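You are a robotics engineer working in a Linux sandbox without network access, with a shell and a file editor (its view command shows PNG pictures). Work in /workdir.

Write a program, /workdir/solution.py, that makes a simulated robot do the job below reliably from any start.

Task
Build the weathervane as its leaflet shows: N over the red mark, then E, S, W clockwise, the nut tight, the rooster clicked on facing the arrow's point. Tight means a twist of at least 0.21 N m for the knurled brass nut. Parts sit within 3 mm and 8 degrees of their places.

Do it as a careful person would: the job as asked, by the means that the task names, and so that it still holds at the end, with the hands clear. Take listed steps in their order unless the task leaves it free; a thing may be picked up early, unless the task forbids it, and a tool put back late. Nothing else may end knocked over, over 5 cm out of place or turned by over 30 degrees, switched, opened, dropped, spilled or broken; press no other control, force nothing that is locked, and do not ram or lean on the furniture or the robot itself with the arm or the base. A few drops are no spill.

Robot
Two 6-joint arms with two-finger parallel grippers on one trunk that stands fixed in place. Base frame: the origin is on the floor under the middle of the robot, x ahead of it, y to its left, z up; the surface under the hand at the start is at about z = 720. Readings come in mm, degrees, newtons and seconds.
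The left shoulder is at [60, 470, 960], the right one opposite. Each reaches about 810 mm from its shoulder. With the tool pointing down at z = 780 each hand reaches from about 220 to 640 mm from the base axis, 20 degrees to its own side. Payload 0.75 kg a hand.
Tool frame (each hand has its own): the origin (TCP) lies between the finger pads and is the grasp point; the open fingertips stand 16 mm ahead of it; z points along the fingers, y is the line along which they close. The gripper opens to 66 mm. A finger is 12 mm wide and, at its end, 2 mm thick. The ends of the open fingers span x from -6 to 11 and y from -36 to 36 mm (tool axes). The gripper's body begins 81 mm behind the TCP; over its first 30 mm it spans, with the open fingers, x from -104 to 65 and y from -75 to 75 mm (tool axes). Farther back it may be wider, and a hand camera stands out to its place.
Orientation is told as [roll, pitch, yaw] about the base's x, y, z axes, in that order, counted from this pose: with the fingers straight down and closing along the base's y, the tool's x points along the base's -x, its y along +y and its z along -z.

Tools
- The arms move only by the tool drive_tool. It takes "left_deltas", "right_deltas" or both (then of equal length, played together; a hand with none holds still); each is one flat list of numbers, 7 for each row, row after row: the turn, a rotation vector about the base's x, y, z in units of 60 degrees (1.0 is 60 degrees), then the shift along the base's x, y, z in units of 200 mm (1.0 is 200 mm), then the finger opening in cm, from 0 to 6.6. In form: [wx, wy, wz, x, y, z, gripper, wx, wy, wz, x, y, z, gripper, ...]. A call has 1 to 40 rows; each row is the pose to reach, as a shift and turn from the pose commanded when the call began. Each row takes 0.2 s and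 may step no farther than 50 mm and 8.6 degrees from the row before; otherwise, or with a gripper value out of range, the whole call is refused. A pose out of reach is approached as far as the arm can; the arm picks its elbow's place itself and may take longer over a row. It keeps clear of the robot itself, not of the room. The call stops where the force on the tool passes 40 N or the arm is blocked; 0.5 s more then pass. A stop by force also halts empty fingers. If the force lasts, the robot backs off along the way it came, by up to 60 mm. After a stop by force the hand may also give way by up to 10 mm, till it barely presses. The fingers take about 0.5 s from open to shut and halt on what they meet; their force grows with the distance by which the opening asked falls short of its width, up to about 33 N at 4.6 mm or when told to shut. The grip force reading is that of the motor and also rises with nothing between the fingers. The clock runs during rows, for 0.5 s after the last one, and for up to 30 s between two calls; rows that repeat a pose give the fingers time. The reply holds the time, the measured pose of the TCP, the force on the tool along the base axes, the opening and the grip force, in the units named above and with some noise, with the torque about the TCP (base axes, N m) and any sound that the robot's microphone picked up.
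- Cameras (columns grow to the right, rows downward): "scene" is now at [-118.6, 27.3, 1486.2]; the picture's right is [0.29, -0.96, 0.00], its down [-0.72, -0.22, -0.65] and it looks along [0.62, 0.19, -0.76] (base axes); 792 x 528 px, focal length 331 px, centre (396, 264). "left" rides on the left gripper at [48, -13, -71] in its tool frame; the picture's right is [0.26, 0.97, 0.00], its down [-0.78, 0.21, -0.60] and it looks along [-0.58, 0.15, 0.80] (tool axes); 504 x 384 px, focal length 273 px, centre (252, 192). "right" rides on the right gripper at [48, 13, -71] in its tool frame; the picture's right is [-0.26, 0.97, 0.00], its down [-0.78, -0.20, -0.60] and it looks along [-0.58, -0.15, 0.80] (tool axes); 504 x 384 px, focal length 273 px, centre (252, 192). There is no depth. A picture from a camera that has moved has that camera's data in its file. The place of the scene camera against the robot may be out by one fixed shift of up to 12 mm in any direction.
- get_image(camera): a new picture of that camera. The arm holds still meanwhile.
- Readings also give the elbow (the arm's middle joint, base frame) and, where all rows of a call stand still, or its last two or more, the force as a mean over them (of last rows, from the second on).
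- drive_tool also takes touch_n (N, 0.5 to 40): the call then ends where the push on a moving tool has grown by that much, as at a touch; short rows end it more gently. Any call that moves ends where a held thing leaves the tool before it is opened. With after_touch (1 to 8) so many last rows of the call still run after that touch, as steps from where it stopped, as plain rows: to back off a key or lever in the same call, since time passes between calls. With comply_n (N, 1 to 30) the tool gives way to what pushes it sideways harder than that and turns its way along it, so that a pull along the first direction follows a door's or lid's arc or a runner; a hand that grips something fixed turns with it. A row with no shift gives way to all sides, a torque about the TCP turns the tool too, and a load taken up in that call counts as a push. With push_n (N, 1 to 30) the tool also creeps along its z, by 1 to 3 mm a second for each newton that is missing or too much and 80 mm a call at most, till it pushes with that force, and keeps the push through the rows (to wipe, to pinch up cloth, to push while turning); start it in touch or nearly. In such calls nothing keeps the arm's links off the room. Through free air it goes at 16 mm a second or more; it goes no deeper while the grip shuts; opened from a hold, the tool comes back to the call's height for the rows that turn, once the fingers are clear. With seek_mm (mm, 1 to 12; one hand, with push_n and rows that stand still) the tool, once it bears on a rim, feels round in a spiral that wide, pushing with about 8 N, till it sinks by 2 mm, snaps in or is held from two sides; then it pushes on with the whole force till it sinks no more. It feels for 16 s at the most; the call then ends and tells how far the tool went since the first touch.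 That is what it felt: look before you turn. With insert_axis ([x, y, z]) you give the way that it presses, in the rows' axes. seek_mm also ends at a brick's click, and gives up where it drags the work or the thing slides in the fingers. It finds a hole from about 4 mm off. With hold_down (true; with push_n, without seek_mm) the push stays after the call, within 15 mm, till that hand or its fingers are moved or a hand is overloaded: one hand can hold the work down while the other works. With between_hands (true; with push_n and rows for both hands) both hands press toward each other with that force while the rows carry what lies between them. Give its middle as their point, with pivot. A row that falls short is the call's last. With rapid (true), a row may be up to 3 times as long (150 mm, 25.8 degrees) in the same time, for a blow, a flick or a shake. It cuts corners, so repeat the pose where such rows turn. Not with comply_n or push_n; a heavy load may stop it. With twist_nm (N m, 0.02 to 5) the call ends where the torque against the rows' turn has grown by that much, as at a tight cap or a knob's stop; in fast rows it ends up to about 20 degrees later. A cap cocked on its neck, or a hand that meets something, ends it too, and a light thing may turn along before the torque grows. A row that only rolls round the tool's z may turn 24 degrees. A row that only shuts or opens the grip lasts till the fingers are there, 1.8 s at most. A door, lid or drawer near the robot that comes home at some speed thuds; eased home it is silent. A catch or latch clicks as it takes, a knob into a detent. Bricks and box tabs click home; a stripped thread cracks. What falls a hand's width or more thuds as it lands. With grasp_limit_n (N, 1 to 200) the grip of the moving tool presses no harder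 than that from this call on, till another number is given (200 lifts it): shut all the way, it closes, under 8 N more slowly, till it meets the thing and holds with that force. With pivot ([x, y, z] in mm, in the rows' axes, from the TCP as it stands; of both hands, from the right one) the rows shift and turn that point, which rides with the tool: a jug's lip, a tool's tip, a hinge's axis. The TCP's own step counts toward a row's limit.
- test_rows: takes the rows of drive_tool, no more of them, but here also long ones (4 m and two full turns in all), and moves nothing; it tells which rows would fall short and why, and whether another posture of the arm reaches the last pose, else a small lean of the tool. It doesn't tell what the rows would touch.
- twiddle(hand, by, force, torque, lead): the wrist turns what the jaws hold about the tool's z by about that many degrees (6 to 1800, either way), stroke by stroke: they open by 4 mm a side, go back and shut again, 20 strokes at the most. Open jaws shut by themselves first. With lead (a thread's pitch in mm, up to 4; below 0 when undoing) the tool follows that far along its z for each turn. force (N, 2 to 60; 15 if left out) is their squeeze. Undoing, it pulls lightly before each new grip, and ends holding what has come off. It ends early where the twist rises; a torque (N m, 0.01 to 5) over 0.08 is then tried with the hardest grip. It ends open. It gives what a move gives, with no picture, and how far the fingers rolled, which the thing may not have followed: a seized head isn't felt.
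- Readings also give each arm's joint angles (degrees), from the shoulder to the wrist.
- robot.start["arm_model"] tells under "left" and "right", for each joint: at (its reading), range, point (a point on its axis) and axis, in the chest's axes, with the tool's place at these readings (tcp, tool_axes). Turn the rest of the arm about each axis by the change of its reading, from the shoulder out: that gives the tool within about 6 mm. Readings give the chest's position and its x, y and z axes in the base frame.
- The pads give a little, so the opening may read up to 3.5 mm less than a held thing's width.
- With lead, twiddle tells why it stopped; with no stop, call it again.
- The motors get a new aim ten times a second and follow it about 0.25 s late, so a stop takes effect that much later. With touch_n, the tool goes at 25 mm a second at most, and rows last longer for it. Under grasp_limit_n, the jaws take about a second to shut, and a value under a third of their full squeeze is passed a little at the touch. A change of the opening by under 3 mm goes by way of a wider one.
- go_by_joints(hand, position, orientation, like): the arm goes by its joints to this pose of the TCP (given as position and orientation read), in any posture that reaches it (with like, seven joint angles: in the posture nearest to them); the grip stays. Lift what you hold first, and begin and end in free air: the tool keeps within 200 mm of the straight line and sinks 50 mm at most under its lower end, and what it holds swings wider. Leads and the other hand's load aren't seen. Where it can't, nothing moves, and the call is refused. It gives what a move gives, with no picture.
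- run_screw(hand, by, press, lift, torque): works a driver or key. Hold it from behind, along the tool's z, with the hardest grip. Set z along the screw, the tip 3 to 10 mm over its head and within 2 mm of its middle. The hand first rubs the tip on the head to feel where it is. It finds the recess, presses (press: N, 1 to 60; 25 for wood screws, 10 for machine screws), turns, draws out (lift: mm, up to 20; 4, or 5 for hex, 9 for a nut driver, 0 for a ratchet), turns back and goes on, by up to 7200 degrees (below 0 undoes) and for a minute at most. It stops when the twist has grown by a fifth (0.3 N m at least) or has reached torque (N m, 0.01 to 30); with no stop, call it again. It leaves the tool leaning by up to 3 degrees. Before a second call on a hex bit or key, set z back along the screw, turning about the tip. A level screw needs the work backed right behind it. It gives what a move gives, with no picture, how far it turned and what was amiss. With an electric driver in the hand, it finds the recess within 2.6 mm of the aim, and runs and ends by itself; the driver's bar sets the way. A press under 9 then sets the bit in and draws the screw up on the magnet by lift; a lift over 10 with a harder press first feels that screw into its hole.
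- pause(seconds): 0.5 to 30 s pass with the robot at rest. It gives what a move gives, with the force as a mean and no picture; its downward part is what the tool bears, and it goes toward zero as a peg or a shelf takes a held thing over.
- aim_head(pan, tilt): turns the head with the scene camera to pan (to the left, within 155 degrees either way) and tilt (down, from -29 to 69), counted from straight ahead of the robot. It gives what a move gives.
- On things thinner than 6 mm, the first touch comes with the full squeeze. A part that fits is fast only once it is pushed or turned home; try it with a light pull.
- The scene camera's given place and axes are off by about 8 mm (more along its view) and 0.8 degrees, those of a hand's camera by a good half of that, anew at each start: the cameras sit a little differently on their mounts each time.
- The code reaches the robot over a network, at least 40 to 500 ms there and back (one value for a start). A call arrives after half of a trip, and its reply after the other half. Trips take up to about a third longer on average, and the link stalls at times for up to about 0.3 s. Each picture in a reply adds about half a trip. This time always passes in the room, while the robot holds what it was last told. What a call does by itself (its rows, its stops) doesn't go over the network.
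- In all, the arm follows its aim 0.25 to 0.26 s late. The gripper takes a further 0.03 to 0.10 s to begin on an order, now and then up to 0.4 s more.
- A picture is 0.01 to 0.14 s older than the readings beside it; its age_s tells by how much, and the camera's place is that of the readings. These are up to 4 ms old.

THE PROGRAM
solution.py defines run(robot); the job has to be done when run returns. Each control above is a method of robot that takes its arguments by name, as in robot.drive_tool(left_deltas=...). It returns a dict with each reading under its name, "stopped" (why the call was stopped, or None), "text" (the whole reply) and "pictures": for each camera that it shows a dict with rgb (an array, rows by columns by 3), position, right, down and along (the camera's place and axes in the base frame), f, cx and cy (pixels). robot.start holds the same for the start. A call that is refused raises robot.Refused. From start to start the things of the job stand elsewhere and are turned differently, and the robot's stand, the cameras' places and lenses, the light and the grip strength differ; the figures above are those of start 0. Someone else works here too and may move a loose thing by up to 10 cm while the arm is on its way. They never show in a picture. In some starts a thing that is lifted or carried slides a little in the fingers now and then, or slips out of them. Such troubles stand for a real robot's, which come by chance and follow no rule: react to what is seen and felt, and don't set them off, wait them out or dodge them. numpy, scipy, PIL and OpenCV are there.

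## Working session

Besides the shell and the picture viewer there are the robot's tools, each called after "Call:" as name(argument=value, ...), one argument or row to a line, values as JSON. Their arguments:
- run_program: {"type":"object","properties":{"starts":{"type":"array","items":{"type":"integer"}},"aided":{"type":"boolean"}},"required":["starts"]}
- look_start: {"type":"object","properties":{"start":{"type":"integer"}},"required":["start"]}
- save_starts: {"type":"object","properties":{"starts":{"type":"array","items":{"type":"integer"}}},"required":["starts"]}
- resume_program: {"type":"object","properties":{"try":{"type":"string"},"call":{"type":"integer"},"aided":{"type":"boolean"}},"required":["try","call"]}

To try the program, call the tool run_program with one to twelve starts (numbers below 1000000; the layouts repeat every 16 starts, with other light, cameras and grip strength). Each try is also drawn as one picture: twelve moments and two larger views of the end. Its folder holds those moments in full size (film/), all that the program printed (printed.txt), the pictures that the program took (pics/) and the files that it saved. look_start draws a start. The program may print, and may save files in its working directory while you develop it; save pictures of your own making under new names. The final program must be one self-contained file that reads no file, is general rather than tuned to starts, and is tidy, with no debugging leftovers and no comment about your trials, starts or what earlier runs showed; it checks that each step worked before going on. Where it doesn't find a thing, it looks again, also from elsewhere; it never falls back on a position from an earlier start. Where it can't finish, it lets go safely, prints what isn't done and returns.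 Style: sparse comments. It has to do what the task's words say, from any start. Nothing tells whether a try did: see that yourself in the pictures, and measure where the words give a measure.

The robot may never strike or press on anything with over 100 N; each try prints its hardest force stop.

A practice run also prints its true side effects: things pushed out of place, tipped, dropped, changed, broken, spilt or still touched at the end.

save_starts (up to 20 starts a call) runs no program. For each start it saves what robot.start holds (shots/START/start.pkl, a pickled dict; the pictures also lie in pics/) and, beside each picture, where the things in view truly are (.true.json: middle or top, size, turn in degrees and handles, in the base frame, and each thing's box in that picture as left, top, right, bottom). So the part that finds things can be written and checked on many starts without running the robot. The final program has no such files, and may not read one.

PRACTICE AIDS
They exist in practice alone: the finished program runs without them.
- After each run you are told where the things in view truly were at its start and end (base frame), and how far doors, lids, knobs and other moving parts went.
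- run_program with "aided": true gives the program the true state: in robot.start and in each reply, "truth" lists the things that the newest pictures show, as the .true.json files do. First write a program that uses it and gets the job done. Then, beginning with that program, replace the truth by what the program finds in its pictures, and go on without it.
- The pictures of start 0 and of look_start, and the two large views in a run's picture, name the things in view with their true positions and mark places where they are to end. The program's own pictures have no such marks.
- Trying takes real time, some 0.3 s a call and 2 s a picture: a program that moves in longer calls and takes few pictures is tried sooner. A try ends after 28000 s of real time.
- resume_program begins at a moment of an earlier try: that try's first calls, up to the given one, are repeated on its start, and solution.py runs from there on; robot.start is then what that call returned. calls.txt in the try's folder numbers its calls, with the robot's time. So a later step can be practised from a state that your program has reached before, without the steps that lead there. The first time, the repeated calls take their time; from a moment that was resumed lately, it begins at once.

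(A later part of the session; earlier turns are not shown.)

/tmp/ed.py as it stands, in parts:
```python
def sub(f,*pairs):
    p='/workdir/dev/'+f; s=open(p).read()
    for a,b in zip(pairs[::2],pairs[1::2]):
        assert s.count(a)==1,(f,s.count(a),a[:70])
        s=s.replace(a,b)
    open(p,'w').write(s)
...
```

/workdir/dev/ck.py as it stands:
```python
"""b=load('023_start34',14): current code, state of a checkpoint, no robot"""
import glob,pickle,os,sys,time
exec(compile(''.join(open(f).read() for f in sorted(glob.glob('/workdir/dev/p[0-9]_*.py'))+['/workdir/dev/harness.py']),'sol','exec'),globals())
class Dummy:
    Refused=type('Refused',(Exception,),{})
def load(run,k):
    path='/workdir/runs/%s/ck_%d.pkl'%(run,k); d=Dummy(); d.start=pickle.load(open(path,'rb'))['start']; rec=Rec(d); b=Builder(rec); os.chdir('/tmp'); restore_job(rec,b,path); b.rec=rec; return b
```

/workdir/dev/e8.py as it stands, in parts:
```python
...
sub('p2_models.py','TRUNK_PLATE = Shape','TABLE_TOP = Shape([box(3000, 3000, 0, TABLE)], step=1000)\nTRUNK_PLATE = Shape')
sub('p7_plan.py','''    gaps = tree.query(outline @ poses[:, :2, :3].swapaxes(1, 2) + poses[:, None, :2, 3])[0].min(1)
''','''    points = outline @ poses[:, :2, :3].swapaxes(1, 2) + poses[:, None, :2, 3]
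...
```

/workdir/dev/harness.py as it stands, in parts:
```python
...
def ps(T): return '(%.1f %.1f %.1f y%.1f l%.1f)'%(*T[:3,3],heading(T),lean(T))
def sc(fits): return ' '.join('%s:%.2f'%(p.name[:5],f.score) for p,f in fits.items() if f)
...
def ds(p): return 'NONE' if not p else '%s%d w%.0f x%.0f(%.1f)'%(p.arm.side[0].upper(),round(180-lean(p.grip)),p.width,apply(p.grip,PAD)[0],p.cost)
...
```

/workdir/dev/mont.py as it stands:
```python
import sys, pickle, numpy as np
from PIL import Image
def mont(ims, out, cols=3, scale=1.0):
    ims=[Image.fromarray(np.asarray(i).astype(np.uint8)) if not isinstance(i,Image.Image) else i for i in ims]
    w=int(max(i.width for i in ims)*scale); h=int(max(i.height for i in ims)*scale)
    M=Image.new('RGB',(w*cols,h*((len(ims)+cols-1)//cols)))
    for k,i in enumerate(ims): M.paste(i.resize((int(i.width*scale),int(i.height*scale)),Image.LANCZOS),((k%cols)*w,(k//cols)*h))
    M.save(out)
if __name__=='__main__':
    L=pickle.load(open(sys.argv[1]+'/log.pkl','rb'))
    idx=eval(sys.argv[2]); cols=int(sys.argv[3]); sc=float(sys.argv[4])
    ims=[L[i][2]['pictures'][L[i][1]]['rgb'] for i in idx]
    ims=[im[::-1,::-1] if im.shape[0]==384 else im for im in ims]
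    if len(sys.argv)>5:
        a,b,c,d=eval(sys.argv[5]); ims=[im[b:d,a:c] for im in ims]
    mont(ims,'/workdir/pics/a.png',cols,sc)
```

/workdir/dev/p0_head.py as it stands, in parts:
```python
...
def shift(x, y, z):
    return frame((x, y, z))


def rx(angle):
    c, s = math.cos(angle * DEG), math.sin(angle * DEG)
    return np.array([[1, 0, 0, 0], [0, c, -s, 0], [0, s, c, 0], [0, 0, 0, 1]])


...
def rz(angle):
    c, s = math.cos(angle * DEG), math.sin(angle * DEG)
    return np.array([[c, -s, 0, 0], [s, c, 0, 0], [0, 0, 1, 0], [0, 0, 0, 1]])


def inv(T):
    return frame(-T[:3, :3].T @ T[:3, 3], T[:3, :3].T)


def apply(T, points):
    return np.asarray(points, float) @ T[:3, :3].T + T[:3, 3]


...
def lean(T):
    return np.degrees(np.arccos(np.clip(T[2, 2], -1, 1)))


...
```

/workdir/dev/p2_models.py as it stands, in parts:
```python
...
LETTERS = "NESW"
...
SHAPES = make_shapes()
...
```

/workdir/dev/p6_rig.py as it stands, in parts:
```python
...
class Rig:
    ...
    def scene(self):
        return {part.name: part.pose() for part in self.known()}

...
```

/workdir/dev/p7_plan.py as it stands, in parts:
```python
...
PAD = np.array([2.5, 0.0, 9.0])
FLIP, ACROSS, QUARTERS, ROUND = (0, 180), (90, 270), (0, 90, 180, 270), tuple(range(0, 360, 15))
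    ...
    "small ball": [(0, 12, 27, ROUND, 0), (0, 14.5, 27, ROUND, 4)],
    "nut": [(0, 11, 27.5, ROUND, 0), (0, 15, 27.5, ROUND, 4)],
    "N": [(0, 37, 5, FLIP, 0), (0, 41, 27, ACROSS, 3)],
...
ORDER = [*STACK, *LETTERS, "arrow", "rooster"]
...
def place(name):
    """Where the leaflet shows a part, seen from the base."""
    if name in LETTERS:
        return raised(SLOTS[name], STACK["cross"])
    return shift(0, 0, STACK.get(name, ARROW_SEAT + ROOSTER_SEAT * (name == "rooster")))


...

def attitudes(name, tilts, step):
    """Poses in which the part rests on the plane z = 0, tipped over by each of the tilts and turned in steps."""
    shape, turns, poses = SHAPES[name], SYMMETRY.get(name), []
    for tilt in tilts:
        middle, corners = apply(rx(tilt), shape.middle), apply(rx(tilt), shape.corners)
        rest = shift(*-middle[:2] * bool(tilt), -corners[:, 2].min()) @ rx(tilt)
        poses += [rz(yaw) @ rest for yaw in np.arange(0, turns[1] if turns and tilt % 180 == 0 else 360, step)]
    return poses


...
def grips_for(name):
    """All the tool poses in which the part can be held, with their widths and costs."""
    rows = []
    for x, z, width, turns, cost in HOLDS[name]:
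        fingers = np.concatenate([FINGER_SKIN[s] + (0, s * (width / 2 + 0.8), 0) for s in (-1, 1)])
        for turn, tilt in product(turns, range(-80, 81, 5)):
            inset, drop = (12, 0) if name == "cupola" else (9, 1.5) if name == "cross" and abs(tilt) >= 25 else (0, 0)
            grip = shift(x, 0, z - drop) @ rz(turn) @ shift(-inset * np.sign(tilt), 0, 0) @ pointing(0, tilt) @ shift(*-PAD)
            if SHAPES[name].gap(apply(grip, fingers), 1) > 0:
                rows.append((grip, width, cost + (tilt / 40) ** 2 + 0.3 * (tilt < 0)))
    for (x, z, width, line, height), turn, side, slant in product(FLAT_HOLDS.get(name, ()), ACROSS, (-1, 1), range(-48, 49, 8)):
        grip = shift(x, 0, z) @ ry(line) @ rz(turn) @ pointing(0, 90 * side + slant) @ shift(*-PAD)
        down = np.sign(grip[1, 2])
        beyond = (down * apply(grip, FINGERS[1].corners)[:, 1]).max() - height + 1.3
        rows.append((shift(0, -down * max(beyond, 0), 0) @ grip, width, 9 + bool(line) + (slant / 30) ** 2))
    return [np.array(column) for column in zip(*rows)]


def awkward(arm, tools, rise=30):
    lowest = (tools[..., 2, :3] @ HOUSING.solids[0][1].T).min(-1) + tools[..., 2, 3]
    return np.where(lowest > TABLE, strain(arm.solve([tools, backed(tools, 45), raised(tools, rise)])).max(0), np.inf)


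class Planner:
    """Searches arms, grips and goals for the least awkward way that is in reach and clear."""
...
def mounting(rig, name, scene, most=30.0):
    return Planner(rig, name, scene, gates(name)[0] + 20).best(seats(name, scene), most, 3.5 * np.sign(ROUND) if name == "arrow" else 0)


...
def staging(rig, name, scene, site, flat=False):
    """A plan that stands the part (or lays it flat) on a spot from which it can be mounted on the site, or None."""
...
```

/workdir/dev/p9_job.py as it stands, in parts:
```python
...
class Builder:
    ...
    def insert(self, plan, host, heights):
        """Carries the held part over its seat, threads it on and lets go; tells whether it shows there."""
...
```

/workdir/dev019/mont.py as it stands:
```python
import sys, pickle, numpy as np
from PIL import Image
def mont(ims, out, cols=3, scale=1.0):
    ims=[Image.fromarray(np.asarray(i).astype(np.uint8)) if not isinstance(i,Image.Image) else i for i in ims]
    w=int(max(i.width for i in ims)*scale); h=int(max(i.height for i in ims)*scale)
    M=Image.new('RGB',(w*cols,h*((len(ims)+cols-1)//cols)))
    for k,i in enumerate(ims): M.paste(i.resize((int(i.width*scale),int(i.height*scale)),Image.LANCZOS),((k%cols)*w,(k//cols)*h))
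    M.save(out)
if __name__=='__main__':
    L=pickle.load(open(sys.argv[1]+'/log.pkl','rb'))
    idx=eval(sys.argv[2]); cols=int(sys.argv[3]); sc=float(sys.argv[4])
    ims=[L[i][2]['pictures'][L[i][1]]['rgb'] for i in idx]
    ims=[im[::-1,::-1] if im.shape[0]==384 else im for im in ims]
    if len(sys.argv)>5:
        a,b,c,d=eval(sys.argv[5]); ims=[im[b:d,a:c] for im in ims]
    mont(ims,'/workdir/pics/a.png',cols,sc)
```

```bash
cd /workdir/runs; for s in 35 24; do echo == $s; awk '/DROP/{f=1} f' 024_start$s/trace.txt | cut -c1-230 | grep -v wring | head -30; done
```

```text
== 35
[472 1104s 2294r] DROP N (274.1 -55.1 776.6 y-88.9 l1.4)
[474 1107s 2296r] RAISE the N slipped out of the left hand 
[474 1107s 2296r] TROUBLE None  [None, None]
[478 1117s 2306r]  base (348.1 76.4 728.2 y-86.5 l0.1) (348.1 76.4 728.2 y-86.5 l0.1) base true [342.0, 78.0, 831.0] yaw -86.0 tilt 0 z [729.0, 934.0]
[501 1197s 2398r]  reloc 10 R.bas:- R.bas:- R.bas:74 R.bas:82 L.boa:81 L.boa:86 L.boa:82 L.boa:89 L.boa:53 R.boa:78 R.boa:85 R.boa:76 R.boa:85 R.boa:83 err [ 1. -0.  0.] yaw 1 lean 0/0
[501 1197s 2400r]  seek N E:60/954 S:55/1029 W:56/1041 arr:70/1742 roo:62/1887 N true [274.0, 2.0, 743.0] yaw 82.0 tilt 90 z [729.0, 757.0]
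[501 1197s 2405r]   cands N  10 [(8, -12, -89, 150, 3), (8, -12, -89, 150, 3), (8, -12, -89, 150, 3)]
[501 1197s 2422r]   cands N tumbled 10 [(62, 20, -80, 9, 79), (61, 74, -92, 25, 110), (59, 68, -89, -4, 61)]
[507 1235s 2453r]  found N L.N:67 L.N:- L.N:- L.N:- L.N:46 R.N:79 R.N:- R.N:76 R.N:- R.N:74 L.N:- R.N:- err [ 2.  5. -5.] yaw -9 lean 110/90
[507 1235s 2453r]  stocked 
[517 1254s 2469r] took W R15 w5 x0(-0.5) open 3.8 R.W:71 R.N:- R.E:- R.S:- R.roo:- err [-0.2  1.3 -0.1]
[519 1256s 2473r]  lifted R.W:62 in hand [-0.1  0.2  0.   0.3  0.3 -0.2] 3.8
[521 1260s 2479r]   see (69.6 0.1 34.9 y-0.1 l0.2) R.van:69 R.cro:85 R.W:64 (69.2 1.0 34.8 y1.1 l0.4) T(-1 69 35 y91 l0)
[524 1267s 2493r]   see (68.1 1.4 35.3 y1.1 l0.4) L.van:71 R.van:69 L.cro:73 L.W:65 R.cro:87 R.W:66 (68.5 1.1 35.4 y1.4 l0.5) T(-1 69 36 y91 l1)
[530 1275s 2505r]   see (65.0 0.7 21.1 y-0.2 l0.5) L.van:69 R.van:66 L.cro:71 L.W:64 R.cro:83 R.W:70 (65.4 0.7 21.0 y-0.1 l0.3) T(-1 66 21 y89 l0)
[534 1282s 2516r]  thread True [-1.   1.  -0.5 -0.2  0.6 -0.2] [5.5, 7.6, 17.1] T(-1 66 4 y89 l1)
[539 1286s 2527r]   see (66.1 0.0 4.0 y0.0 l0.0) L.van:71 R.van:72 L.cro:74 L.W:65 R.cro:78 R.W:71 (65.7 0.3 3.2 y0.0 l0.2) T(-1 66 4 y89 l0)
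[539 1286s 2527r] mounted W [0. 0. 0.] T(66 -2 138 y-2 l0)
[539 1286s 2527r] == step 10 cpu 301
[545 1303s 2545r] took S L20 w5 x0(-0.3) open 4.0 L.S:65 L.N:- L.E:72 L.roo:- err [ 0.  -1.1 -0.9]
[547 1305s 2551r]  lifted L.S:64 in hand [-0.7  0.9 -0.8  1.1  0.7  1.6] 4.0
[549 1311s 2563r]   see (-1.6 65.0 31.7 y90.1 l0.6) L.van:- L.cro:83 L.S:65 (-1.2 65.0 31.2 y89.4 l1.1) T(-65 0 32 y178 l1)
[552 1317s 2574r]   see (-1.5 64.6 31.1 y89.4 l1.1) R.van:72 L.van:- R.cro:79 R.S:70 L.cro:85 L.S:64 (-1.6 64.2 31.4 y89.3 l1.1) T(-65 -1 32 y178 l1)
[556 1321s 2581r]   see (-0.3 65.4 25.8 y90.1 l0.2) R.van:72 L.van:- R.cro:78 R.S:71 L.cro:84 L.S:62 (-0.3 65.4 25.7 y90.0 l0.1) T(-66 0 26 y179 l0)
[562 1343s 2614r] !! drive_tool ['the left tool went since the first touch: [-0.2, 3.3, -12.2]', 'stopped in row 2 (left hand): it sank and bears again, or is held from two sides; the commanded pose is now th']
[563 1344s 2616r]   pressed (4,) {'seek_mm': 3} moved [ -0.4   3.1 -11.9]
[565 1346s 2620r]  thread True [ 1.6 -0.1 -1.4 -0.3 -0.6 -0. ] [-3.1, 3.8, 8.0] T(-66 1 4 y179 l0)
[570 1350s 2630r]   see (-0.0 66.0 4.0 y90.0 l0.0) R.van:71 L.van:- R.cro:77 R.S:82 L.cro:87 L.S:65 (-0.0 66.1 3.4 y89.9 l0.1) T(-66 0 4 y179 l0)
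[570 1350s 2630r] mounted S [ 0. -0.  0.] T(2 66 138 y88 l0)
[570 1350s 2630r] == step 11 cpu 309
== 24
[600 1550s 2795r] DROP E (373.3 -154.5 780.1 y-88.6 l1.7)
[602 1553s 2799r] RAISE the E slipped out of the right hand 
[602 1553s 2799r] TROUBLE None  [None, None]
[608 1563s 2810r]  base (368.8 14.2 728.9 y-90.4 l0.2) (368.8 14.2 728.9 y-90.4 l0.2) base true [371.0, 11.0, 831.0] yaw -91.0 tilt 0 z [729.0, 934.0]
[634 1648s 2916r]  reloc 10 R.bas:- R.bas:- R.bas:70 R.bas:81 L.boa:75 L.boa:85 L.boa:91 L.boa:82 L.boa:72 R.boa:75 R.boa:87 R.boa:68 R.boa:88 R.boa:75 err [1. 0. 0.] yaw 1 lean 0/0
[634 1648s 2919r]  seek E N:57/580 S:58/762 W:58/751 arr:71/2055 roo:61/1922 E true [374.0, -148.0, 747.0] yaw -89.0 tilt 60 z [723.0, 772.0]
[634 1648s 2924r]   cands E  10 [(26, -63, -38, 151, 4), (26, -63, -38, 151, 4), (26, -63, -38, 151, 4)]
[634 1648s 2932r]   cands E tumbled 10 [(26, 297, -43, 0, 89), (23, 23, -66, 45, 107), (22, 87, -135, 6, 81)]
[642 1684s 2976r]   cands E  13 [(25, -69, -39, 151, 2), (22, -69, -46, 152, 10), (22, -69, -46, 152, 10)]
[642 1684s 2989r]   cands E tumbled 13 [(34, 129, -88, 10, 81), (29, 171, -135, 1, 82), (26, 328, 14, -13, 56)]
[648 1706s 3027r]   cands E  15 [(25, -69, -39, 151, 2), (22, -69, -46, 152, 10), (22, -69, -46, 152, 10)]
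[648 1706s 3047r]   cands E tumbled 15 [(35, 90, -137, 3, 70), (34, 128, -88, 10, 86), (33, 132, -89, 6, 83)]
[652 1729s 3078r]   cands E  17 [(25, -69, -39, 151, 2), (22, -69, -46, 152, 10), (22, -69, -46, 152, 10)]
[652 1729s 3143r]   cands E tumbled 17 [(42, 102, 167, 0, 89), (41, 141, 204, -2, 87), (39, 7, 204, 2, 93)]
[656 1769s 3181r]   cands E  19 [(25, -69, -39, 151, 2), (22, -69, -46, 152, 10), (22, -69, -46, 152, 10)]
[656 1769s 3223r]   cands E tumbled 19 [(43, 102, 168, 0, 90), (41, 140, 205, 0, 92), (39, 5, 201, 3, 94)]
[661 1815s 3256r]   cands E  21 [(25, -69, -39, 151, 2), (22, -69, -46, 152, 10), (22, -69, -46, 152, 10)]
[661 1815s 3286r]   cands E tumbled 21 [(43, 102, 168, -1, 89), (40, 141, 205, 0, 91), (39, 5, 201, 1, 91)]
[667 1858s 3319r]   cands E  23 [(25, -69, -39, 151, 2), (22, -69, -46, 152, 10), (22, -69, -46, 152, 10)]
[667 1858s 3365r]   cands E tumbled 23 [(42, 103, 169, 2, 91), (41, 140, 205, -2, 88), (40, 5, 202, 2, 93)]
[667 1858s 3365r] RAISE the E is nowhere to be seen 
[667 1858s 3365r] TROUBLE None  [None, None]
[669 1892s 3383r]  base (368.2 13.7 728.9 y-90.8 l0.2) (368.2 13.7 728.9 y-90.8 l0.2) base true [371.0, 11.0, 831.0] yaw -91.0 tilt 0 z [729.0, 934.0]
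[695 1977s 3471r]  reloc 10 R.bas:- R.bas:- R.bas:70 R.bas:82 L.boa:76 L.boa:85 L.boa:91 L.boa:80 L.boa:73 R.boa:74 R.boa:89 R.boa:69 R.boa:88 R.boa:75 err [1. 0. 0.] yaw 1 lean 0/0
[695 1977s 3473r]  seek E N:56/615 S:57/770 W:57/755 arr:70/2039 roo:60/1957 E true [374.0, -148.0, 747.0] yaw -89.0 tilt 60 z [723.0, 772.0]
[695 1977s 3478r]   cands E  10 [(26, -67, -43, 159, 1), (23, -68, -41, 151, 5), (23, -68, -41, 151, 5)]
[695 1977s 3483r]   cands E tumbled 10 [(34, 103, -140, -2, 64), (30, 128, -88, 10, 81), (26, 261, 20, -4, 76)]
[702 2016s 3524r]   cands E  13 [(26, -67, -43, 159, 1), (23, -68, -41, 151, 5), (23, -68, -41, 151, 5)]
[702 2016s 3534r]   cands E tumbled 13 [(35, 129, -88, 11, 82), (32, 127, -88, 10, 85), (26, 225, -189, 10, 104)]
[706 2038s 3558r]   cands E  15 [(29, -65, -41, 155, 12), (25, -68, -39, 151, 4), (25, -68, -39, 151, 4)]
```

```bash
cd /workdir/runs; for d in */; do f=$d/trace.txt; [ -f $f ] || continue; awk -v d=$d '/DROP/{drop=NR} /RAISE.*slipped out/{if(NR>drop+2||!drop){n=$0; w=1}} w&&/ seek /{print d, n, substr($0,index($0," true ")); w=0}' $f; done | cut -c1-220; ls | wc -l
```

```text
020_start14/ [212 573s 2454r] RAISE the cross slipped out of the left hand   true [302.0, 246.0, 748.0] yaw -94.0 tilt 9 z [729.0, 768.0]
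020_start15/ [242 732s 2482r] RAISE the cross slipped out of the left hand   true [426.0, 185.0, 871.0] yaw -56.0 tilt 0 z [863.0, 879.0]
023_start21/ [529 1195s 3022r] RAISE the arrow slipped out of the right hand   true [544.0, -116.0, 738.0] yaw -64.0 tilt 90 z [714.0, 762.0]
023_start38/ [187 499s 2059r] RAISE the large ball slipped out of the left hand   true [256.0, 50.0, 734.0] yaw -41.0 tilt 0 z [720.0, 748.0]
023_start38/ [325 805s 2500r] RAISE the nut slipped out of the left hand   true [438.0, 336.0, 736.0] yaw -67.0 tilt 0 z [729.0, 743.0]
024_start39/ [252 654s 1651r] RAISE the nut slipped out of the right hand   true [527.0, -296.0, 727.0] yaw 141.0 tilt 180 z [720.0, 734.0]
82
```

```bash
cd /workdir/runs; grep -v wring 024_start39/trace.txt | awk '/took nut/{f=1} f' | cut -c1-200 | head -34; cat ../dev/v3.py
```

```text
[248 646s 1640r] took nut R0 w28 x0(0.1) open 25.1 R.nut:70 R.E:66 R.arr:- R.roo:- err [ 0.3  0.3 -0.7]
[250 648s 1644r]  lifted R.nut:75 in hand [-0.2  0.8 -0.7  0.7  1.4 -0.6] 24.8
[251 653s 1650r] !! drive_tool ['stopped in row 9 (right hand): the held thing left the tool; the commanded pose is now the measured one']
[252 654s 1651r] RAISE the nut slipped out of the right hand 
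[252 654s 1651r] TROUBLE None  [None, None]
[256 661s 1662r]  base (338.4 10.4 728.3 y-104.7 l0.2) (338.4 10.4 728.3 y-104.7 l0.2) base true [333.0, 5.0, 831.0] yaw -105.0 tilt 0 z [729.0, 934.0]
[280 745s 1759r]  reloc 10 R.bas:- R.bas:- R.bas:- R.bas:- L.boa:83 L.boa:81 L.boa:89 L.boa:80 L.boa:70 R.boa:66 R.boa:81 R.boa:65 R.boa:74 R.boa:73 err [-0. -0.  0.] yaw 0 lean 0/0
[280 745s 1764r]  seek nut N:50/389 E:62/984 S:67/898 W:54/690 arr:65/1995 roo:63/2179 nut true [527.0, -296.0, 727.0] yaw 141.0 tilt 180 z [720.0, 734.0]
[280 745s 1765r]   cands nut  10 [(56, 307, 109, -3, 5), (35, 179, 165, -4, 37), (34, 271, 163, -5, 39)]
[280 745s 1767r]   cands nut tumbled 10 [(57, 307, 109, -3, 8), (56, 306, 108, -3, 2), (56, 306, 107, -2, 1)]
[286 770s 1790r]  found nut L.nut:- L.nut:- L.nut:- L.nut:67 L.nut:71 R.nut:- R.nut:78 R.nut:78 R.nut:- R.nut:- R.nut:72 R.nut:70 R.nut:- err [ 2.  1. -1.] yaw 0 lean 0/180
[286 770s 1790r]  stocked 
[296 799s 1819r] took nut R0 w28 x0(1.0) open 25.1 R.nut:73 R.arr:- err [ 0.1  1.8 -2.2]
[298 801s 1824r]  lifted R.nut:72 in hand [-0.5 -0.6 -1.9 -1.8 -0.4 -0.5] 25.1
[300 809s 1837r]   see (0.4 -0.5 225.8 y165.4 l0.2) R.van:66 R.bas:63 R.nut:67 R.rod:58 (-0.3 -0.4 225.6 y166.1 l0.8) T(-1 -1 231 y-67 l178)
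[303 817s 1853r]   see (0.2 -0.3 224.9 y166.0 l0.7) L.van:72 R.van:67 L.bas:73 L.nut:56 L.rod:59 R.bas:60 R.nut:64 R.rod:60 (-0.7 -0.2 227.1 y166.4 l3.4) T(-1 -0 230 y-67 l178)
[307 823s 1863r]   see (0.2 0.7 214.5 y164.8 l0.2) L.van:73 R.van:65 L.bas:74 L.nut:58 L.rod:75 R.bas:64 R.nut:66 R.rod:- (0.4 1.1 213.1 y165.8 l1.0) T(-0 1 218 y-68 l177)
[314 838s 1883r]  thread True [ 0.1  0.1 -4.3 -0.1 -0.1  0.1] [10.4, 14.9, 7.1] T(-1 1 177 y-69 l177)
[319 843s 1894r]   see (0.1 0.1 176.0 y165.0 l0.0) L.van:73 R.van:67 L.bas:75 L.nut:71 L.rod:66 R.bas:61 R.nut:71 R.rod:51 (-1.1 0.1 166.9 y162.8 l1.4) T(-1 1 170 y-68 l180)
[319 843s 1894r] mounted nut [ 1.1 -3.1  1.3] T(-1 1 170 y-68 l180)
[319 843s 1894r] == step 8 cpu 249
[322 858s 1907r]   see (0.0 0.0 170.0 y0.0 l0.0) L.van:78 L.bas:75 L.nut:79 L.rod:66 (-0.8 0.1 163.4 y1.4 l1.7) T(-1 1 170 y-68 l180)
[326 870s 1922r]   see (0.0 0.0 170.0 y0.0 l0.0) R.van:59 L.van:76 R.bas:50 R.nut:47 R.rod:- L.bas:74 L.nut:82 L.rod:64 (-0.9 0.3 163.7 y-0.8 l1.5) T(-1 1 170 y-68 l180)
[331 887s 1948r]  stroke 280 0.00 [-59.2  39.7  56.8  -1.2  82.7 140.4] 25.2 [-0.09, 0.03, 0.02] False T(0 0 170 y13 l180) base true [333.0, 5.0, 831.0] yaw -105.0 tilt 0 z [729.0, 934.0]
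[337 900s 1964r]   see (0.0 0.0 170.0 y0.0 l0.0) R.van:56 L.van:76 R.bas:47 R.nut:49 R.rod:- L.bas:73 L.nut:79 L.rod:66 (0.2 0.0 164.2 y-12.1 l2.0) T(0 0 170 y13 l180)
[344 922s 1995r]  stroke 281 0.00 [-59.2  39.6  56.9  -1.1  82.4 140.7] 24.9 [0.42, 0.11, 0.0] False T(1 1 170 y108 l179) base true [333.0, 5.0, 831.0] yaw -105.0 tilt 0 z [729.0, 934.0]
[350 936s 2013r]   see (0.0 0.0 170.0 y0.0 l0.0) R.van:56 L.van:74 R.bas:46 R.nut:55 R.rod:- L.bas:73 L.nut:80 L.rod:67 (0.3 -0.0 164.2 y-4.5 l2.3) T(1 0 170 y107 l180)
[358 960s 2057r]  stroke 280 0.00 [-59.   40.2  55.9  -1.2  82.7 140.4] 25.3 [0.46, 0.18, 0.01] False T(1 0 170 y-163 l180) base true [335.0, 4.0, 831.0] yaw -106.0 tilt 0 z [729.0, 934.0]
[364 973s 2071r]   see (0.0 0.0 170.0 y0.0 l0.0) R.van:50 L.van:63 R.bas:48 R.nut:45 R.rod:- L.bas:74 L.nut:79 L.rod:70 (0.1 -0.2 163.9 y11.4 l2.0) T(1 0 170 y-163 l180)
[372 997s 2100r]  stroke 280 0.00 [-59.1  40.9  54.6  -1.2  83.9 140.5] 25.0 [0.46, 0.09, 0.02] False T(1 0 170 y-74 l180) base true [335.0, 3.0, 831.0] yaw -106.0 tilt 0 z [729.0, 934.0]
[378 1010s 2113r]   see (0.0 0.0 170.0 y0.0 l0.0) R.van:49 L.van:61 R.bas:47 R.nut:59 R.rod:- L.bas:72 L.nut:76 L.rod:70 (0.5 -0.1 164.5 y8.0 l2.0) T(1 0 170 y-74 l180)
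[384 1030s 2131r]  stroke 280 0.00 [-59.1  40.8  54.1  -1.2  84.5 140.4] 24.7 [0.44, 0.14, 0.01] False T(1 0 172 y16 l178) base true [336.0, 3.0, 831.0] yaw -106.0 tilt 0 z [729.0, 934.0]
[390 1043s 2146r]   see (0.0 0.0 170.0 y0.0 l0.0) R.van:48 L.van:60 R.bas:47 R.nut:60 R.rod:- L.bas:72 L.nut:80 L.rod:68 (0.3 0.3 164.4 y-4.1 l2.0) T(1 0 170 y16 l180)
[396 1063s 2169r]  stroke 280 0.00 [-59.   41.4  53.8  -1.3  84.1 140.4] 25.2 [0.53, 0.11, -0.01] False T(1 0 170 y107 l180) base true [336.0, 2.0, 831.0] yaw -106.0 tilt 0 z [729.0, 934.0]
from ck import *
rng=np.random.default_rng(int(sys.argv[1]))
runs=['023_start%d'%s for s in (20,23,26,28,30,31,32,38,34,21)]
for it in range(int(sys.argv[2])):
    run=runs[rng.integers(len(runs))]; k=int(rng.choice([9,10,11,12,13,14]))
    try: b=load(run,k)
    except FileNotFoundError: continue
    rig=b.rig; todo=[n for n in ORDER if not rig.parts[n].built]
    if not todo or todo[0] in STACK: continue
    name=todo[0]; full=rig.scene(); sc=without(full,name); sh=SHAPES[name]
    others=np.concatenate([apply(p,SHAPES[o].points) for o,p in sc.items() if o!='board']+[apply(sc['board'],skin(SHAPES['board'].solids[1:],4))]); tree=cKDTree(others[others[:,2]<760,:2])
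    while 1:
        T=rz(rng.uniform(0,360))@rx(rng.choice([90,-90])); T[:2,3]=full[name][:2,3]+rng.normal(size=2)*35+(sc['base']-full[name])[:2,3]*rng.uniform(0,.25)-apply(T,sh.middle)[:2]
        over=b.finder.overhang(apply(T,sh.points[::4]))
        T[2,3]=sc['board'][2,3]+BOARD_TOP*(over.min()<0)-apply(T,sh.corners)[:,2].min()
        if tree.query(apply(T,sh.points)[:,:2])[0].min()>3 and (over.max()<0 or over.min()>3): break
    sc[name]=T; t=time.time()
    m=mounting(rig,name,sc); s=o=None
    if not m or m.cost>=12 and name not in LETTERS: s=relaying(rig,name,sc,sc['base'])
    if not m and not s: o=obstacle(rig,name,sc)
    print(run,k,name,T[:2,3].round(),'pin->%.0f'%math.degrees(math.atan2(T[1,2],T[0,2])),'up %d'%T[2,1],'mount',ds(m),'stage',ds(s),s and 'lean %.0f'%lean(s.goal),o,'%.0fs'%(time.time()-t),flush=True)
    pickle.dump((run,k,name,T),open('/tmp/case_%s_%d.pkl'%(sys.argv[1],it),'wb')) if not (m or s or o) else 0
```

```bash
cd /workdir/runs; grep -v wring 024_start29/trace.txt | awk '/DROP rooster/{f=1} f' | cut -c1-220 | head -24; for s in 24 25; do echo == $s; grep -v wring 024_start$s/trace.txt | grep -B4 -A1 "RAISE the fingers didn't get the nut" | cut -c1-220; done; grep -l "didn't get the nut" */trace.txt
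```

```text
[696 1603s 3210r] DROP rooster (577.4 0.3 761.2 y-45.6 l1.0)
[698 1606s 3213r] RAISE the rooster slipped out of the left hand 
[698 1606s 3213r] TROUBLE None  [None, None]
[702 1615s 3223r]  base (352.2 64.3 729.8 y-29.2 l0.2) (352.2 64.3 729.8 y-29.2 l0.2) base true [349.0, 67.0, 831.0] yaw -29.0 tilt 0 z [729.0, 934.0]
[724 1677s 3289r]  reloc 10 R.bas:- R.bas:- R.bas:- R.bas:74 L.boa:76 L.boa:95 L.boa:81 L.boa:72 L.boa:73 R.boa:89 R.boa:91 R.boa:77 R.boa:89 R.boa:70 err [1. 2. 0.] yaw -0 lean 0/0
[724 1677s 3290r]  seek rooster N:0/0 E:55/300 S:64/1102 W:56/543 arr:63/466 rooster true [561.0, 4.0, 777.0] yaw -42.0 tilt 14 z [724.0, 830.0]
[724 1677s 3300r]   cands rooster  10 [(64, 166, 40, 12, 13), (37, 66, 145, 4, 2), (35, 75, 145, -3, 4)]
[734 1722s 3337r]  found rooster L.roo:62 L.roo:- L.roo:- L.roo:69 L.roo:67 R.roo:- R.roo:67 R.roo:64 R.roo:- R.roo:- L.roo:71 L.roo:70 L.roo:- R.roo:63 err [0. 1. 1.] yaw 0 lean 14/14
[734 1722s 3337r]  stocked 
[734 1722s 3340r] no relay rooster False
[734 1722s 3340r] no relay rooster True
[734 1722s 3340r] RAISE no grip brings the rooster to its place 
[734 1722s 3340r] TROUBLE None  [None, None]
[736 1734s 3350r]  base (352.2 64.3 729.8 y-29.1 l0.2) (352.2 64.3 729.8 y-29.1 l0.2) base true [349.0, 67.0, 831.0] yaw -29.0 tilt 0 z [729.0, 934.0]
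[758 1803s 3424r]  reloc 10 R.bas:- R.bas:- R.bas:- R.bas:74 L.boa:77 L.boa:95 L.boa:82 L.boa:75 L.boa:69 R.boa:90 R.boa:90 R.boa:75 R.boa:90 R.boa:71 err [1. 1. 0.] yaw -0 lean 0/0
[758 1803s 3426r]  stocked N:0/0 E:58/313 S:64/1101 W:56/529 arr:63/466 roo:65/3050
[758 1803s 3428r] no relay rooster False
[758 1803s 3428r] no relay rooster True
[758 1803s 3428r] RAISE no grip brings the rooster to its place 
[758 1803s 3428r] TROUBLE None  [None, None]
[760 1818s 3437r]  base (352.2 64.3 729.8 y-29.0 l0.2) (352.2 64.3 729.8 y-29.0 l0.2) base true [349.0, 67.0, 831.0] yaw -29.0 tilt 0 z [729.0, 934.0]
[782 1880s 3512r]  reloc 10 R.bas:- R.bas:- R.bas:- R.bas:75 L.boa:75 L.boa:95 L.boa:81 L.boa:75 L.boa:73 R.boa:90 R.boa:91 R.boa:74 R.boa:90 R.boa:72 err [1. 1. 0.] yaw -0 lean 0/0
[782 1880s 3513r]  stocked N:0/0 E:56/313 S:64/1166 W:56/520 arr:64/478 roo:65/2986
[782 1880s 3515r] no relay rooster False
== 24
[329 815s 1948r] mounted nut [1.8 3.  6.5] T(0 0 176 y34 l0)
[329 815s 1948r] == step 8 cpu 247
[332 830s 1963r]   see (0.0 -0.0 173.0 y0.0 l0.0) L.van:75 L.bas:74 L.nut:79 L.rod:71 (-0.4 0.1 173.6 y-2.2 l0.2) T(0 0 176 y34 l0)
[336 840s 1977r]   see (0.0 -0.0 173.0 y0.0 l0.0) R.van:72 L.van:74 R.bas:77 R.nut:58 R.rod:- L.bas:70 L.nut:77 L.rod:68 (-1.2 -0.9 173.4 y-3.9 l4.0) T(0 0 176 y34 l0)
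[343 854s 1989r] RAISE the fingers didn't get the nut 
[343 854s 1989r] TROUBLE None  [None, None]
--
[372 969s 2125r]   see (0.0 -0.0 173.4 y0.0 l0.0) L.van:74 L.bas:71 L.nut:79 L.rod:73 (-0.3 0.1 174.1 y-1.7 l0.2) T(0 0 176 y34 l0)
[376 979s 2136r]   see (0.0 -0.0 173.4 y0.0 l0.0) R.van:73 L.van:75 R.bas:77 R.nut:67 R.rod:- L.bas:74 L.nut:71 L.rod:71 (-0.3 -0.5 175.0 y10.1 l2.8) T(0 0 176 y34 l0)
[381 996s 2155r]  stroke 280 0.00 [-56.2  45.6  45.2  -0.3  89.3 140. ] 26.8 [-0.05, -0.39, 0.06] False T(0 0 175 y113 l0) base true [371.0, 12.0, 831.0] yaw -89.0 tilt 0 z [729.0, 934.0]
[387 1008s 2168r]   see (0.0 -0.0 172.6 y0.0 l0.0) R.van:71 L.van:74 R.bas:75 R.nut:59 R.rod:- L.bas:71 L.nut:69 L.rod:66 (-0.6 -0.3 174.3 y5.6 l1.0) T(0 0 175 y113 l0)
[394 1022s 2176r] RAISE the fingers didn't get the nut 
[394 1022s 2176r] TROUBLE None  [None, None]
== 25
[310 717s 1785r]   see (0.0 0.0 176.0 y0.0 l0.0) L.van:70 L.bas:74 L.nut:82 L.rod:68 (-1.3 -0.8 173.9 y3.6 l5.2) T(0 0 176 y-80 l0)
[314 724s 1796r]   see (0.0 0.0 176.0 y0.0 l0.0) R.van:70 L.van:69 R.bas:65 R.nut:48 R.rod:60 L.bas:72 L.nut:72 L.rod:75 (-0.1 0.1 175.5 y-12.4 l0.2) T(0 0 176 y-80 l0)
[318 738s 1825r]  stroke 280 0.00 [-30.1  40.6  54.   -0.7  85.1 139.6] 24.8 [-0.32, -0.54, 0.05] False T(0 0 175 y-8 l0) base true [527.0, 196.0, 832.0] yaw -46.0 tilt 0 z [729.0, 935.0]
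[324 751s 1843r]   see (0.0 0.0 175.2 y0.0 l0.0) R.van:70 L.van:68 R.bas:66 R.nut:55 R.rod:53 L.bas:73 L.nut:69 L.rod:71 (0.6 0.0 175.3 y-5.0 l3.4) T(0 0 175 y-8 l0)
[331 763s 1853r] RAISE the fingers didn't get the nut 
[331 763s 1853r] TROUBLE None  [None, None]
020_start13/trace.txt
023_start23/trace.txt
024_start24/trace.txt
024_start25/trace.txt
```

```bash
cd /workdir/runs; sed -n 337,345p 024_start24/calls.txt | cut -c1-250; echo; sed -n 388,396p 024_start24/calls.txt | cut -c1-250; echo;  sed -n 325,333p 024_start25/calls.txt | cut -c1-250; grep -v wring 024_start24/trace.txt | grep " stroke" | cut -c1-120; grep -v wring 024_start25/trace.txt | grep " stroke" | cut -c1-120;  grep -B3 "didn't get the nut" 023_start23/trace.txt | cut -c1-200
```

```text
337 843.7 s drive_tool
338 845.5 s drive_tool
339 847.3 s drive_tool
340 849.1 s drive_tool
341 850.9 s drive_tool
342 852.1 s drive_tool
343 853.9 s drive_tool
344 860.1 s drive_tool
345 867.3 s drive_tool

388 1012.1 s drive_tool
389 1013.9 s drive_tool
390 1015.6 s drive_tool
391 1017.4 s drive_tool
392 1019.2 s drive_tool
393 1020.4 s drive_tool
394 1022.2 s drive_tool
395 1028.9 s drive_tool
396 1034.5 s drive_tool

325 753.6 s drive_tool
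326 755.2 s drive_tool
327 756.8 s drive_tool
328 758.4 s drive_tool
329 760.0 s drive_tool
330 761.2 s drive_tool
331 762.8 s drive_tool
332 767.1 s drive_tool
333 771.9 s drive_tool
[381 996s 2155r]  stroke 280 0.00 [-56.2  45.6  45.2  -0.3  89.3 140. ] 26.8 [-0.05, -0.39, 0.06] False T(0 0 175 y113 l
[433 1163s 2313r]  stroke 280 0.00 [-56.3  43.8  48.4   0.   86.3 139.7] 25.3 [0.31, 0.05, 0.05] False T(0 0 174 y-168 l
[444 1193s 2346r]  stroke 280 0.00 [-56.3  44.1  48.3  -0.3  86.8 139.7] 25.1 [0.0, -0.12, 0.05] False T(0 0 173 y-85 l0
[454 1221s 2382r]  stroke 280 0.00 [-56.3  44.3  47.9   0.1  86.7 139.6] 25.1 [-0.17, 0.08, 0.05] False T(0 0 173 y4 l0)
[468 1258s 2428r]  stroke 280 0.00 [-56.2  45.   46.4   0.   87.7 140. ] 25.0 [0.15, -0.25, 0.04] False T(0 0 172 y95 l0
[478 1287s 2464r]  stroke 280 0.00 [-56.5  45.8  45.6   0.4  88.8 139.7] 24.8 [0.16, 0.15, 0.06] False T(0 0 171 y-174 l
[492 1322s 2508r]  stroke 280 0.00 [-56.2  45.8  45.9  -0.2  88.2 139.8] 25.1 [0.51, 0.17, 0.05] False T(0 0 170 y-84 l0
[514 1373s 2589r]  stroke 290 0.39 [-56.2  46.6  43.8  -0.4  90.1 150.3] 25.2 [-0.34, -0.36, 0.38] False T(0 0 170 y2 l0
[318 738s 1825r]  stroke 280 0.00 [-30.1  40.6  54.   -0.7  85.1 139.6] 24.8 [-0.32, -0.54, 0.05] False T(0 0 175 y-8 l0
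[370 876s 2003r]  stroke 280 0.00 [-30.1  40.8  54.1  -0.7  84.5 139.9] 25.1 [0.15, 0.14, 0.07] False T(-1 1 174 y78 l0)
[384 909s 2047r]  stroke 280 0.00 [-30.   39.6  55.6  -1.   83.  139.6] 25.0 [-0.31, -0.39, 0.06] False T(-1 1 174 y169 
[398 943s 2096r]  stroke 280 0.00 [-30.3  39.5  57.   -0.7  82.1 139.8] 24.9 [0.09, 0.31, 0.07] False T(0 0 173 y-100 l0
[412 978s 2139r]  stroke 280 0.00 [-30.3  38.6  58.3  -0.5  80.7 139.5] 24.9 [-0.16, -0.34, 0.08] False T(0 0 172 y-10 l
[426 1012s 2177r]  stroke 280 0.00 [-30.4  38.9  58.4  -0.4  80.8 139.8] 25.0 [0.08, 0.24, 0.04] False T(0 0 171 y80 l0)
[440 1046s 2212r]  stroke 280 0.00 [-30.3  37.9  60.   -0.8  80.1 139.7] 25.0 [-0.04, 0.41, 0.07] False T(-1 -1 171 y170
[451 1073s 2245r]  stroke 279 0.00 [-30.2  40.3  55.9  -0.7  83.2 139.3] 24.9 [-0.4, -0.47, 0.15] False T(0 0 170 y-100 
[470 1107s 2279r]  stroke 39 0.42 [ -30.1   39.7   56.7   -0.8   82.7 -101. ] 24.8 [-0.21, -0.46, 0.46] False T(0 0 170 
[282 619s 2176r]   see (0.0 -0.0 175.7 y0.0 l0.0) R.van:64 L.van:72 R.bas:75 R.nut:62 R.rod:83 L.bas:75 L.nut:78 L.rod:73 (0.0 -0.0 175.4 y-0.1 l0.1) T(0 0 176 y-97 l0)
[290 639s 2214r]  stroke 280 0.00 [-54.6  56.   24.6  -1.2 102.7 140.2] 27.2 [0.33, 0.0, 0.07] False T(0 0 175 y-18 l0) base true [383.0, 6.0, 831.0] yaw -92.0 tilt 0 z [729.0, 934.0]
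[296 651s 2234r]   see (0.0 -0.0 174.9 y0.0 l0.0) R.van:63 L.van:67 R.bas:75 R.nut:57 R.rod:- L.bas:74 L.nut:72 L.rod:69 (-0.1 -0.1 174.9 y-2.9 l0.1) T(0 0 175 y-19 l0)
[303 662s 2245r] RAISE the fingers didn't get the nut 
```

```bash
cd /workdir/dev; ls ../runs/024_start29/ | grep ck_ | sort -t_ -k2 -n | tail -2; cat > w1.py <<'E'
from ck import *
b=load('024_start29',14); rig=b.rig; sc=rig.scene()
print([n for n in ORDER if not rig.parts[n].built], ps(sc['rooster']), ps(sc['base']), ps(sc['board']))
print(ds(mounting(rig,'rooster',sc)))
for d in range(0,360,45):
    T=rz(-42); T=rz(d)@rx(14)@rz(-d)@T; T[:3,3]=np.array([561,4,777])-T[:3,:3]@SHAPES['rooster'].middle
    s={**sc,'rooster':T}; P=Planner(rig,'rooster',s)
    print(d,(inv(sc['board'])@T)[:3,3].round(),ds(mounting(rig,'rooster',s)),ds(staging(rig,'rooster',s,s['base'])),[(awkward(a,T@P.grips)<99).sum() for a in rig.arms])
E
OMP_NUM_THREADS=1 python3 w1.py
```

```text
ck_13.pkl
ck_14.pkl
['rooster'] (578.5 2.3 729.3 y-44.8 l0.4) (352.2 64.3 729.8 y-29.2 l0.2) (433.9 90.4 720.5 y-45.0 l0.2)
L35 w6 x0(0.5)
0 [149.  37.   9.] L75 w32 x-8(12.3) NONE [np.int64(31), np.int64(6)]
45 [145.  29.   9.] NONE NONE [np.int64(14), np.int64(14)]
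90 [149.  21.   9.] L40 w6 x0(0.6) L40 w6 x0(0.6) [np.int64(25), np.int64(20)]
135 [157.  17.  10.] L30 w6 x0(0.3) L30 w6 x0(0.3) [np.int64(34), np.int64(19)]
180 [165.  21.  11.] L25 w6 x0(-0.2) L25 w6 x0(-0.2) [np.int64(32), np.int64(7)]
225 [169.  29.  12.] NONE NONE [np.int64(10), np.int64(6)]
270 [165.  37.  12.] NONE NONE [np.int64(36), np.int64(2)]
315 [157.  41.  10.] L75 w32 x-8(13.0) NONE [np.int64(38), np.int64(4)]
```

```bash
cd /workdir/dev; cat ed.py; cat > /tmp/e1.py <<'E'
import sys; sys.path.insert(0,'/workdir/dev')
from ed import *
sub('p7_plan.py',
'''def attitudes(name, tilts, step):''','''def attitudes(name, tilts, step, tip=rx):''',
'''        middle, corners = apply(rx(tilt), shape.middle), apply(rx(tilt), shape.corners)
        rest = shift(*-middle[:2] * bool(tilt), -corners[:, 2].min()) @ rx(tilt)''',
'''        middle, corners = apply(tip(tilt), shape.middle), apply(tip(tilt), shape.corners)
        rest = shift(*-middle[:2] * bool(tilt), -corners[:, 2].min()) @ tip(tilt)''',
'''        for turn, tilt in product(turns, range(-80, 81, 5)):''',
'''        most = 135 if name == "nut" else 100 if name in LETTERS else 80
        for turn, tilt in product(turns, range(-most, most + 1, 5)):''',
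'''"nut": [(0, 11, 27.5, ROUND, 0), (0, 15, 27.5, ROUND, 4)],''','''"nut": [(0, 11, 27.5, ROUND, 0), (0, 15, 27.5, ROUND, 4), (0, 7, 27.5, ROUND, 5)],''')
E
python3 /tmp/e1.py; cat > w2.py <<'E'
from ck import *
for run in ['024_start%d'%s for s in (24,25,27,29,35,36,37,39,46,49,50)]:
    for k in range(7,11):
        b=load(run,k); rig=b.rig
        if rig.parts['nut'].built: break
    rig.parts['nut'].built=False; sc=rig.scene(); sc['nut']=sc['base']@place('nut')@shift(0,0,14)@rx(180); t=time.time()
    m=mounting(rig,'nut',sc); t1=time.time()-t
    s=None if m else staging(rig,'nut',sc,sc['base']) or staging(rig,'nut',sc,sc['base'],True)
    print(run,k,ds(m),m and apply(m.grip,PAD).round(),'%.0fs'%t1,ds(s),s and lean(s.goal),'%.0fs'%(time.time()-t),flush=True)
E
OMP_NUM_THREADS=1 timeout 560 python3 w2.py
```

```text
def sub(f,*pairs):
    p='/workdir/dev/'+f; s=open(p).read()
    for a,b in zip(pairs[::2],pairs[1::2]):
        assert s.count(a)==1,(f,s.count(a),a[:70])
        s=s.replace(a,b)
    open(p,'w').write(s)
def cut(f,a,b,new):
    """replace from the start of a up to (not including) b; b=None: to the end"""
    p='/workdir/dev/'+f; s=open(p).read(); assert s.count(a)==1,(f,s.count(a),a)
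    i=s.index(a); j=len(s) if b is None else s.index(b,i+1); open(p,'w').write(s[:i]+new+s[j:])
024_start24 8 L90 w28 x0(5.2) [ 0.  0. 11.] 1s NONE None 1s
024_start25 8 L90 w28 x0(5.5) [ 0.  0. 11.] 1s NONE None 1s
024_start27 8 L90 w28 x0(4.9) [ 0.  0. 11.] 1s NONE None 1s
024_start29 8 L90 w28 x0(5.3) [ 0.  0. 11.] 1s NONE None 1s
024_start35 8 L90 w28 x0(5.3) [ 0.  0. 11.] 1s NONE None 1s
024_start36 8 L90 w28 x0(5.9) [ 0.  0. 11.] 1s NONE None 1s
024_start37 8 L95 w28 x0(12.4) [ 0.  0. 11.] 5s NONE None 5s
024_start39 8 L90 w28 x0(6.3) [ 0.  0. 11.] 1s NONE None 1s
024_start46 8 R85 w28 x0(7.3) [ 0.  0. 11.] 1s NONE None 1s
024_start49 8 L95 w28 x0(10.8) [ 0.  0. 11.] 4s NONE None 4s
024_start50 8 R90 w28 x0(7.6) [ 0.  0. 11.] 1s NONE None 1s
```

```bash
cd /workdir/runs; grep -h "mounted nut" 02[034]_*/trace.txt | sed 's/.*mounted nut//' | awk '{printf "%s | ", $0} END{print ""}' | cut -c1-1500; ls -la 024_start42/; grep -n "nut" 024_start42/trace.txt | head; ls 024_start39; ls ../pics | head; cat ../dev/show.py | head -20
```

```text
 [0.2 5.7 0.8] T(0 0 176 y130 l0) |  [0.1 5.5 0.7] T(0 0 176 y112 l0) |  [0.5 5.2 0.9] T(0 0 176 y-125 l0) |  [0.3 6.3 1.7] T(-1 -1 176 y-160 l0) |  [0.1 6.5 0.6] T(0 0 176 y147 l0) |  [0.5 7.3 0.7] T(1 -0 176 y-68 l0) |  [0.2 7.4 2.5] T(-1 0 176 y173 l0) |  [0.2 6.1 1. ] T(0 0 176 y22 l0) |  [0.3 6.3 0.5] T(0 0 176 y85 l0) |  [0.3 5.6 0.6] T(0 0 176 y-39 l0) |  [0.3 5.2 1.2] T(0 0 176 y-37 l0) |  [0.2 5.8 0.4] T(0 0 176 y177 l0) |  [0.3 6.  0.5] T(0 0 176 y-127 l0) |  [0.2 5.9 0.8] T(0 0 176 y25 l0) |  [0.1 5.7 0.9] T(0 0 176 y-97 l0) |  [0.5 5.7 0.5] T(-0 1 176 y113 l0) |  [1.1 2.9 2.3] T(0 0 176 y100 l0) |  [0.  6.  1.7] T(0 0 176 y-158 l0) |  [0.1 5.9 0.7] T(0 0 176 y145 l0) |  [0.1 6.3 0.4] T(0 0 176 y-24 l0) |  [3.5 1.1 0.6] T(0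 0 176 y-70 l0) |  [0.1 6.5 1.2] T(0 0 176 y49 l0) |  [0.4 6.3 0.7] T(0 0 176 y-67 l0) |  [1.8 3.  6.5] T(0 0 176 y34 l0) |  [0.4 6.4 1.5] T(0 0 176 y-80 l0) |  [0.2 5.7 0.5] T(0 0 176 y172 l0) |  [0.1 5.6 0.6] T(0 0 176 y-130 l0) |  [0.4 6.  0.9] T(0 0 176 y158 l0) |  [1.1 2.6 1.8] T(0 0 176 y-111 l0) |  [0.3 6.1 1.1] T(0 0 176 y16 l0) |  [ 1.1 -3.1  1.3] T(-1 1 170 y-68 l180) |  [0.2 6.  1.2] T(0 0 176 y-124 l0) |  [0.2 6.6 0.9] T(0 0 176 y-106 l0) |  [0.2 4.5 2. ] T(0 0 176 y-25 l0) | 
total 52192
drwxr-xr-x  2 agent agent     4096 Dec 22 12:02 .
drwxr-xr-x 84 agent agent     4096 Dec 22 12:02 ..
-rw-r--r--  1 agent agent     8036 Jan  1  1970 calls.txt
-rw-r--r--  1 agent agent  2631629 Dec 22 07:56 ck_1.pkl
-rw-r--r--  1 agent agent  2631630 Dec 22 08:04 ck_2.pkl
-rw-r--r--  1 agent agent  2631535 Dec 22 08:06 ck_3.pkl
-rw-r--r--  1 agent agent  2631543 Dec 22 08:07 ck_4.pkl
-rw-r--r--  1 agent agent  2631538 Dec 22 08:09 ck_5.pkl
-rw-r--r--  1 agent agent  1773035 Jan  1  1970 film.png
-rw-r--r--  1 agent agent 38319719 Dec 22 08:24 log.pkl
-rw-r--r--  1 agent agent      541 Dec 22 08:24 printed.txt
-rw-r--r--  1 agent agent   142118 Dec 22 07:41 solution.py
-rw-r--r--  1 agent agent    13353 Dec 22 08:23 trace.txt
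19:[38 116s 737r]   cands nut  14 [(58, 33, -131, 11, 4), (39, 141, -161, 11, 9), (19, -200, 167, -3, 34)]
20:[38 116s 782r]   cands nut tumbled 14 [(62, 33, -131, 10, 4), (40, 142, -158, 29, 178), (40, 141, -161, 11, 8)]
21:[38 116s 784r]  found nut L.nut:- R.nut:83 L.nut:- L.nut:- L.nut:- L.nut:- L.nut:- R.nut:- R.nut:- R.nut:- R.nut:- R.nut:70 R.nut:68 L.nut:- err [-1. -1.  0.] yaw 0 lean 0/0
60:[176 465s 1641r] took large ball R25 w36 x0(2.2) open 34.2 R.lar:78 R.nut:- R.N:63 R.E:- R.S:- R.W:- R.arr:- err [-0.6  0.1  0.7]
87:[263 686s 1960r]  seek cross sma:69/775 nut:57/383 N:54/965 E:54/924 S:46/727 W:49/1082 arr:61/1917 roo:66/3050 cross true [349.0, 91.0, 843.0] yaw -2.0 tilt 0 z [835.0, 851.0]
100:[306 903s 2201r]  stocked cro:73/3650 sma:70/788 nut:56/382 N:58/872 E:56/929 S:47/737 W:51/1044 arr:64/1818 roo:65/3124
107:[332 1024s 2338r]  stocked cro:73/3647 sma:69/770 nut:57/386 N:58/854 E:56/957 S:47/760 W:50/1046 arr:64/1847 roo:65/3144
114:[358 1147s 2511r]  stocked cro:73/3684 sma:70/793 nut:57/385 N:57/854 E:55/961 S:47/738 W:52/1041 arr:64/1829 roo:65/3074
calls.txt
ck_1.pkl
ck_2.pkl
ck_3.pkl
ck_4.pkl
ck_5.pkl
ck_6.pkl
ck_7.pkl
ck_8.pkl
film.png
printed.txt
solution.py
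trace.txt
a.png
b.png
m0.png
m1.png
m2.png
m3.png
import sys,glob
sys.path.insert(0,'/workdir/dev')
from mont import mont
from PIL import Image
d=sorted(glob.glob('/workdir/runs/%s*'%sys.argv[1]))[0]
fs=[f for f in sorted(glob.glob(d+'/pics/*.png'),key=lambda f:int(f.split('/')[-1].split('_')[0]))]
sel=eval('fs[%s]'%sys.argv[2]) if ':' in sys.argv[2] else [f for n in eval('[%s]'%sys.argv[2]) for f in fs if int(f.split('/')[-1].split('_')[0])==n]
print([f.split('/')[-1] for f in sel])
ims=[Image.open(f).rotate(0 if 'scene' in f else 180) for f in sel]
if len(sys.argv)>5: ims=[i.crop(eval(sys.argv[5])) for i in ims]
mont(ims,'/workdir/pics/a.png',int(sys.argv[3]) if len(sys.argv)>3 else 3,float(sys.argv[4]) if len(sys.argv)>4 else .9)
```

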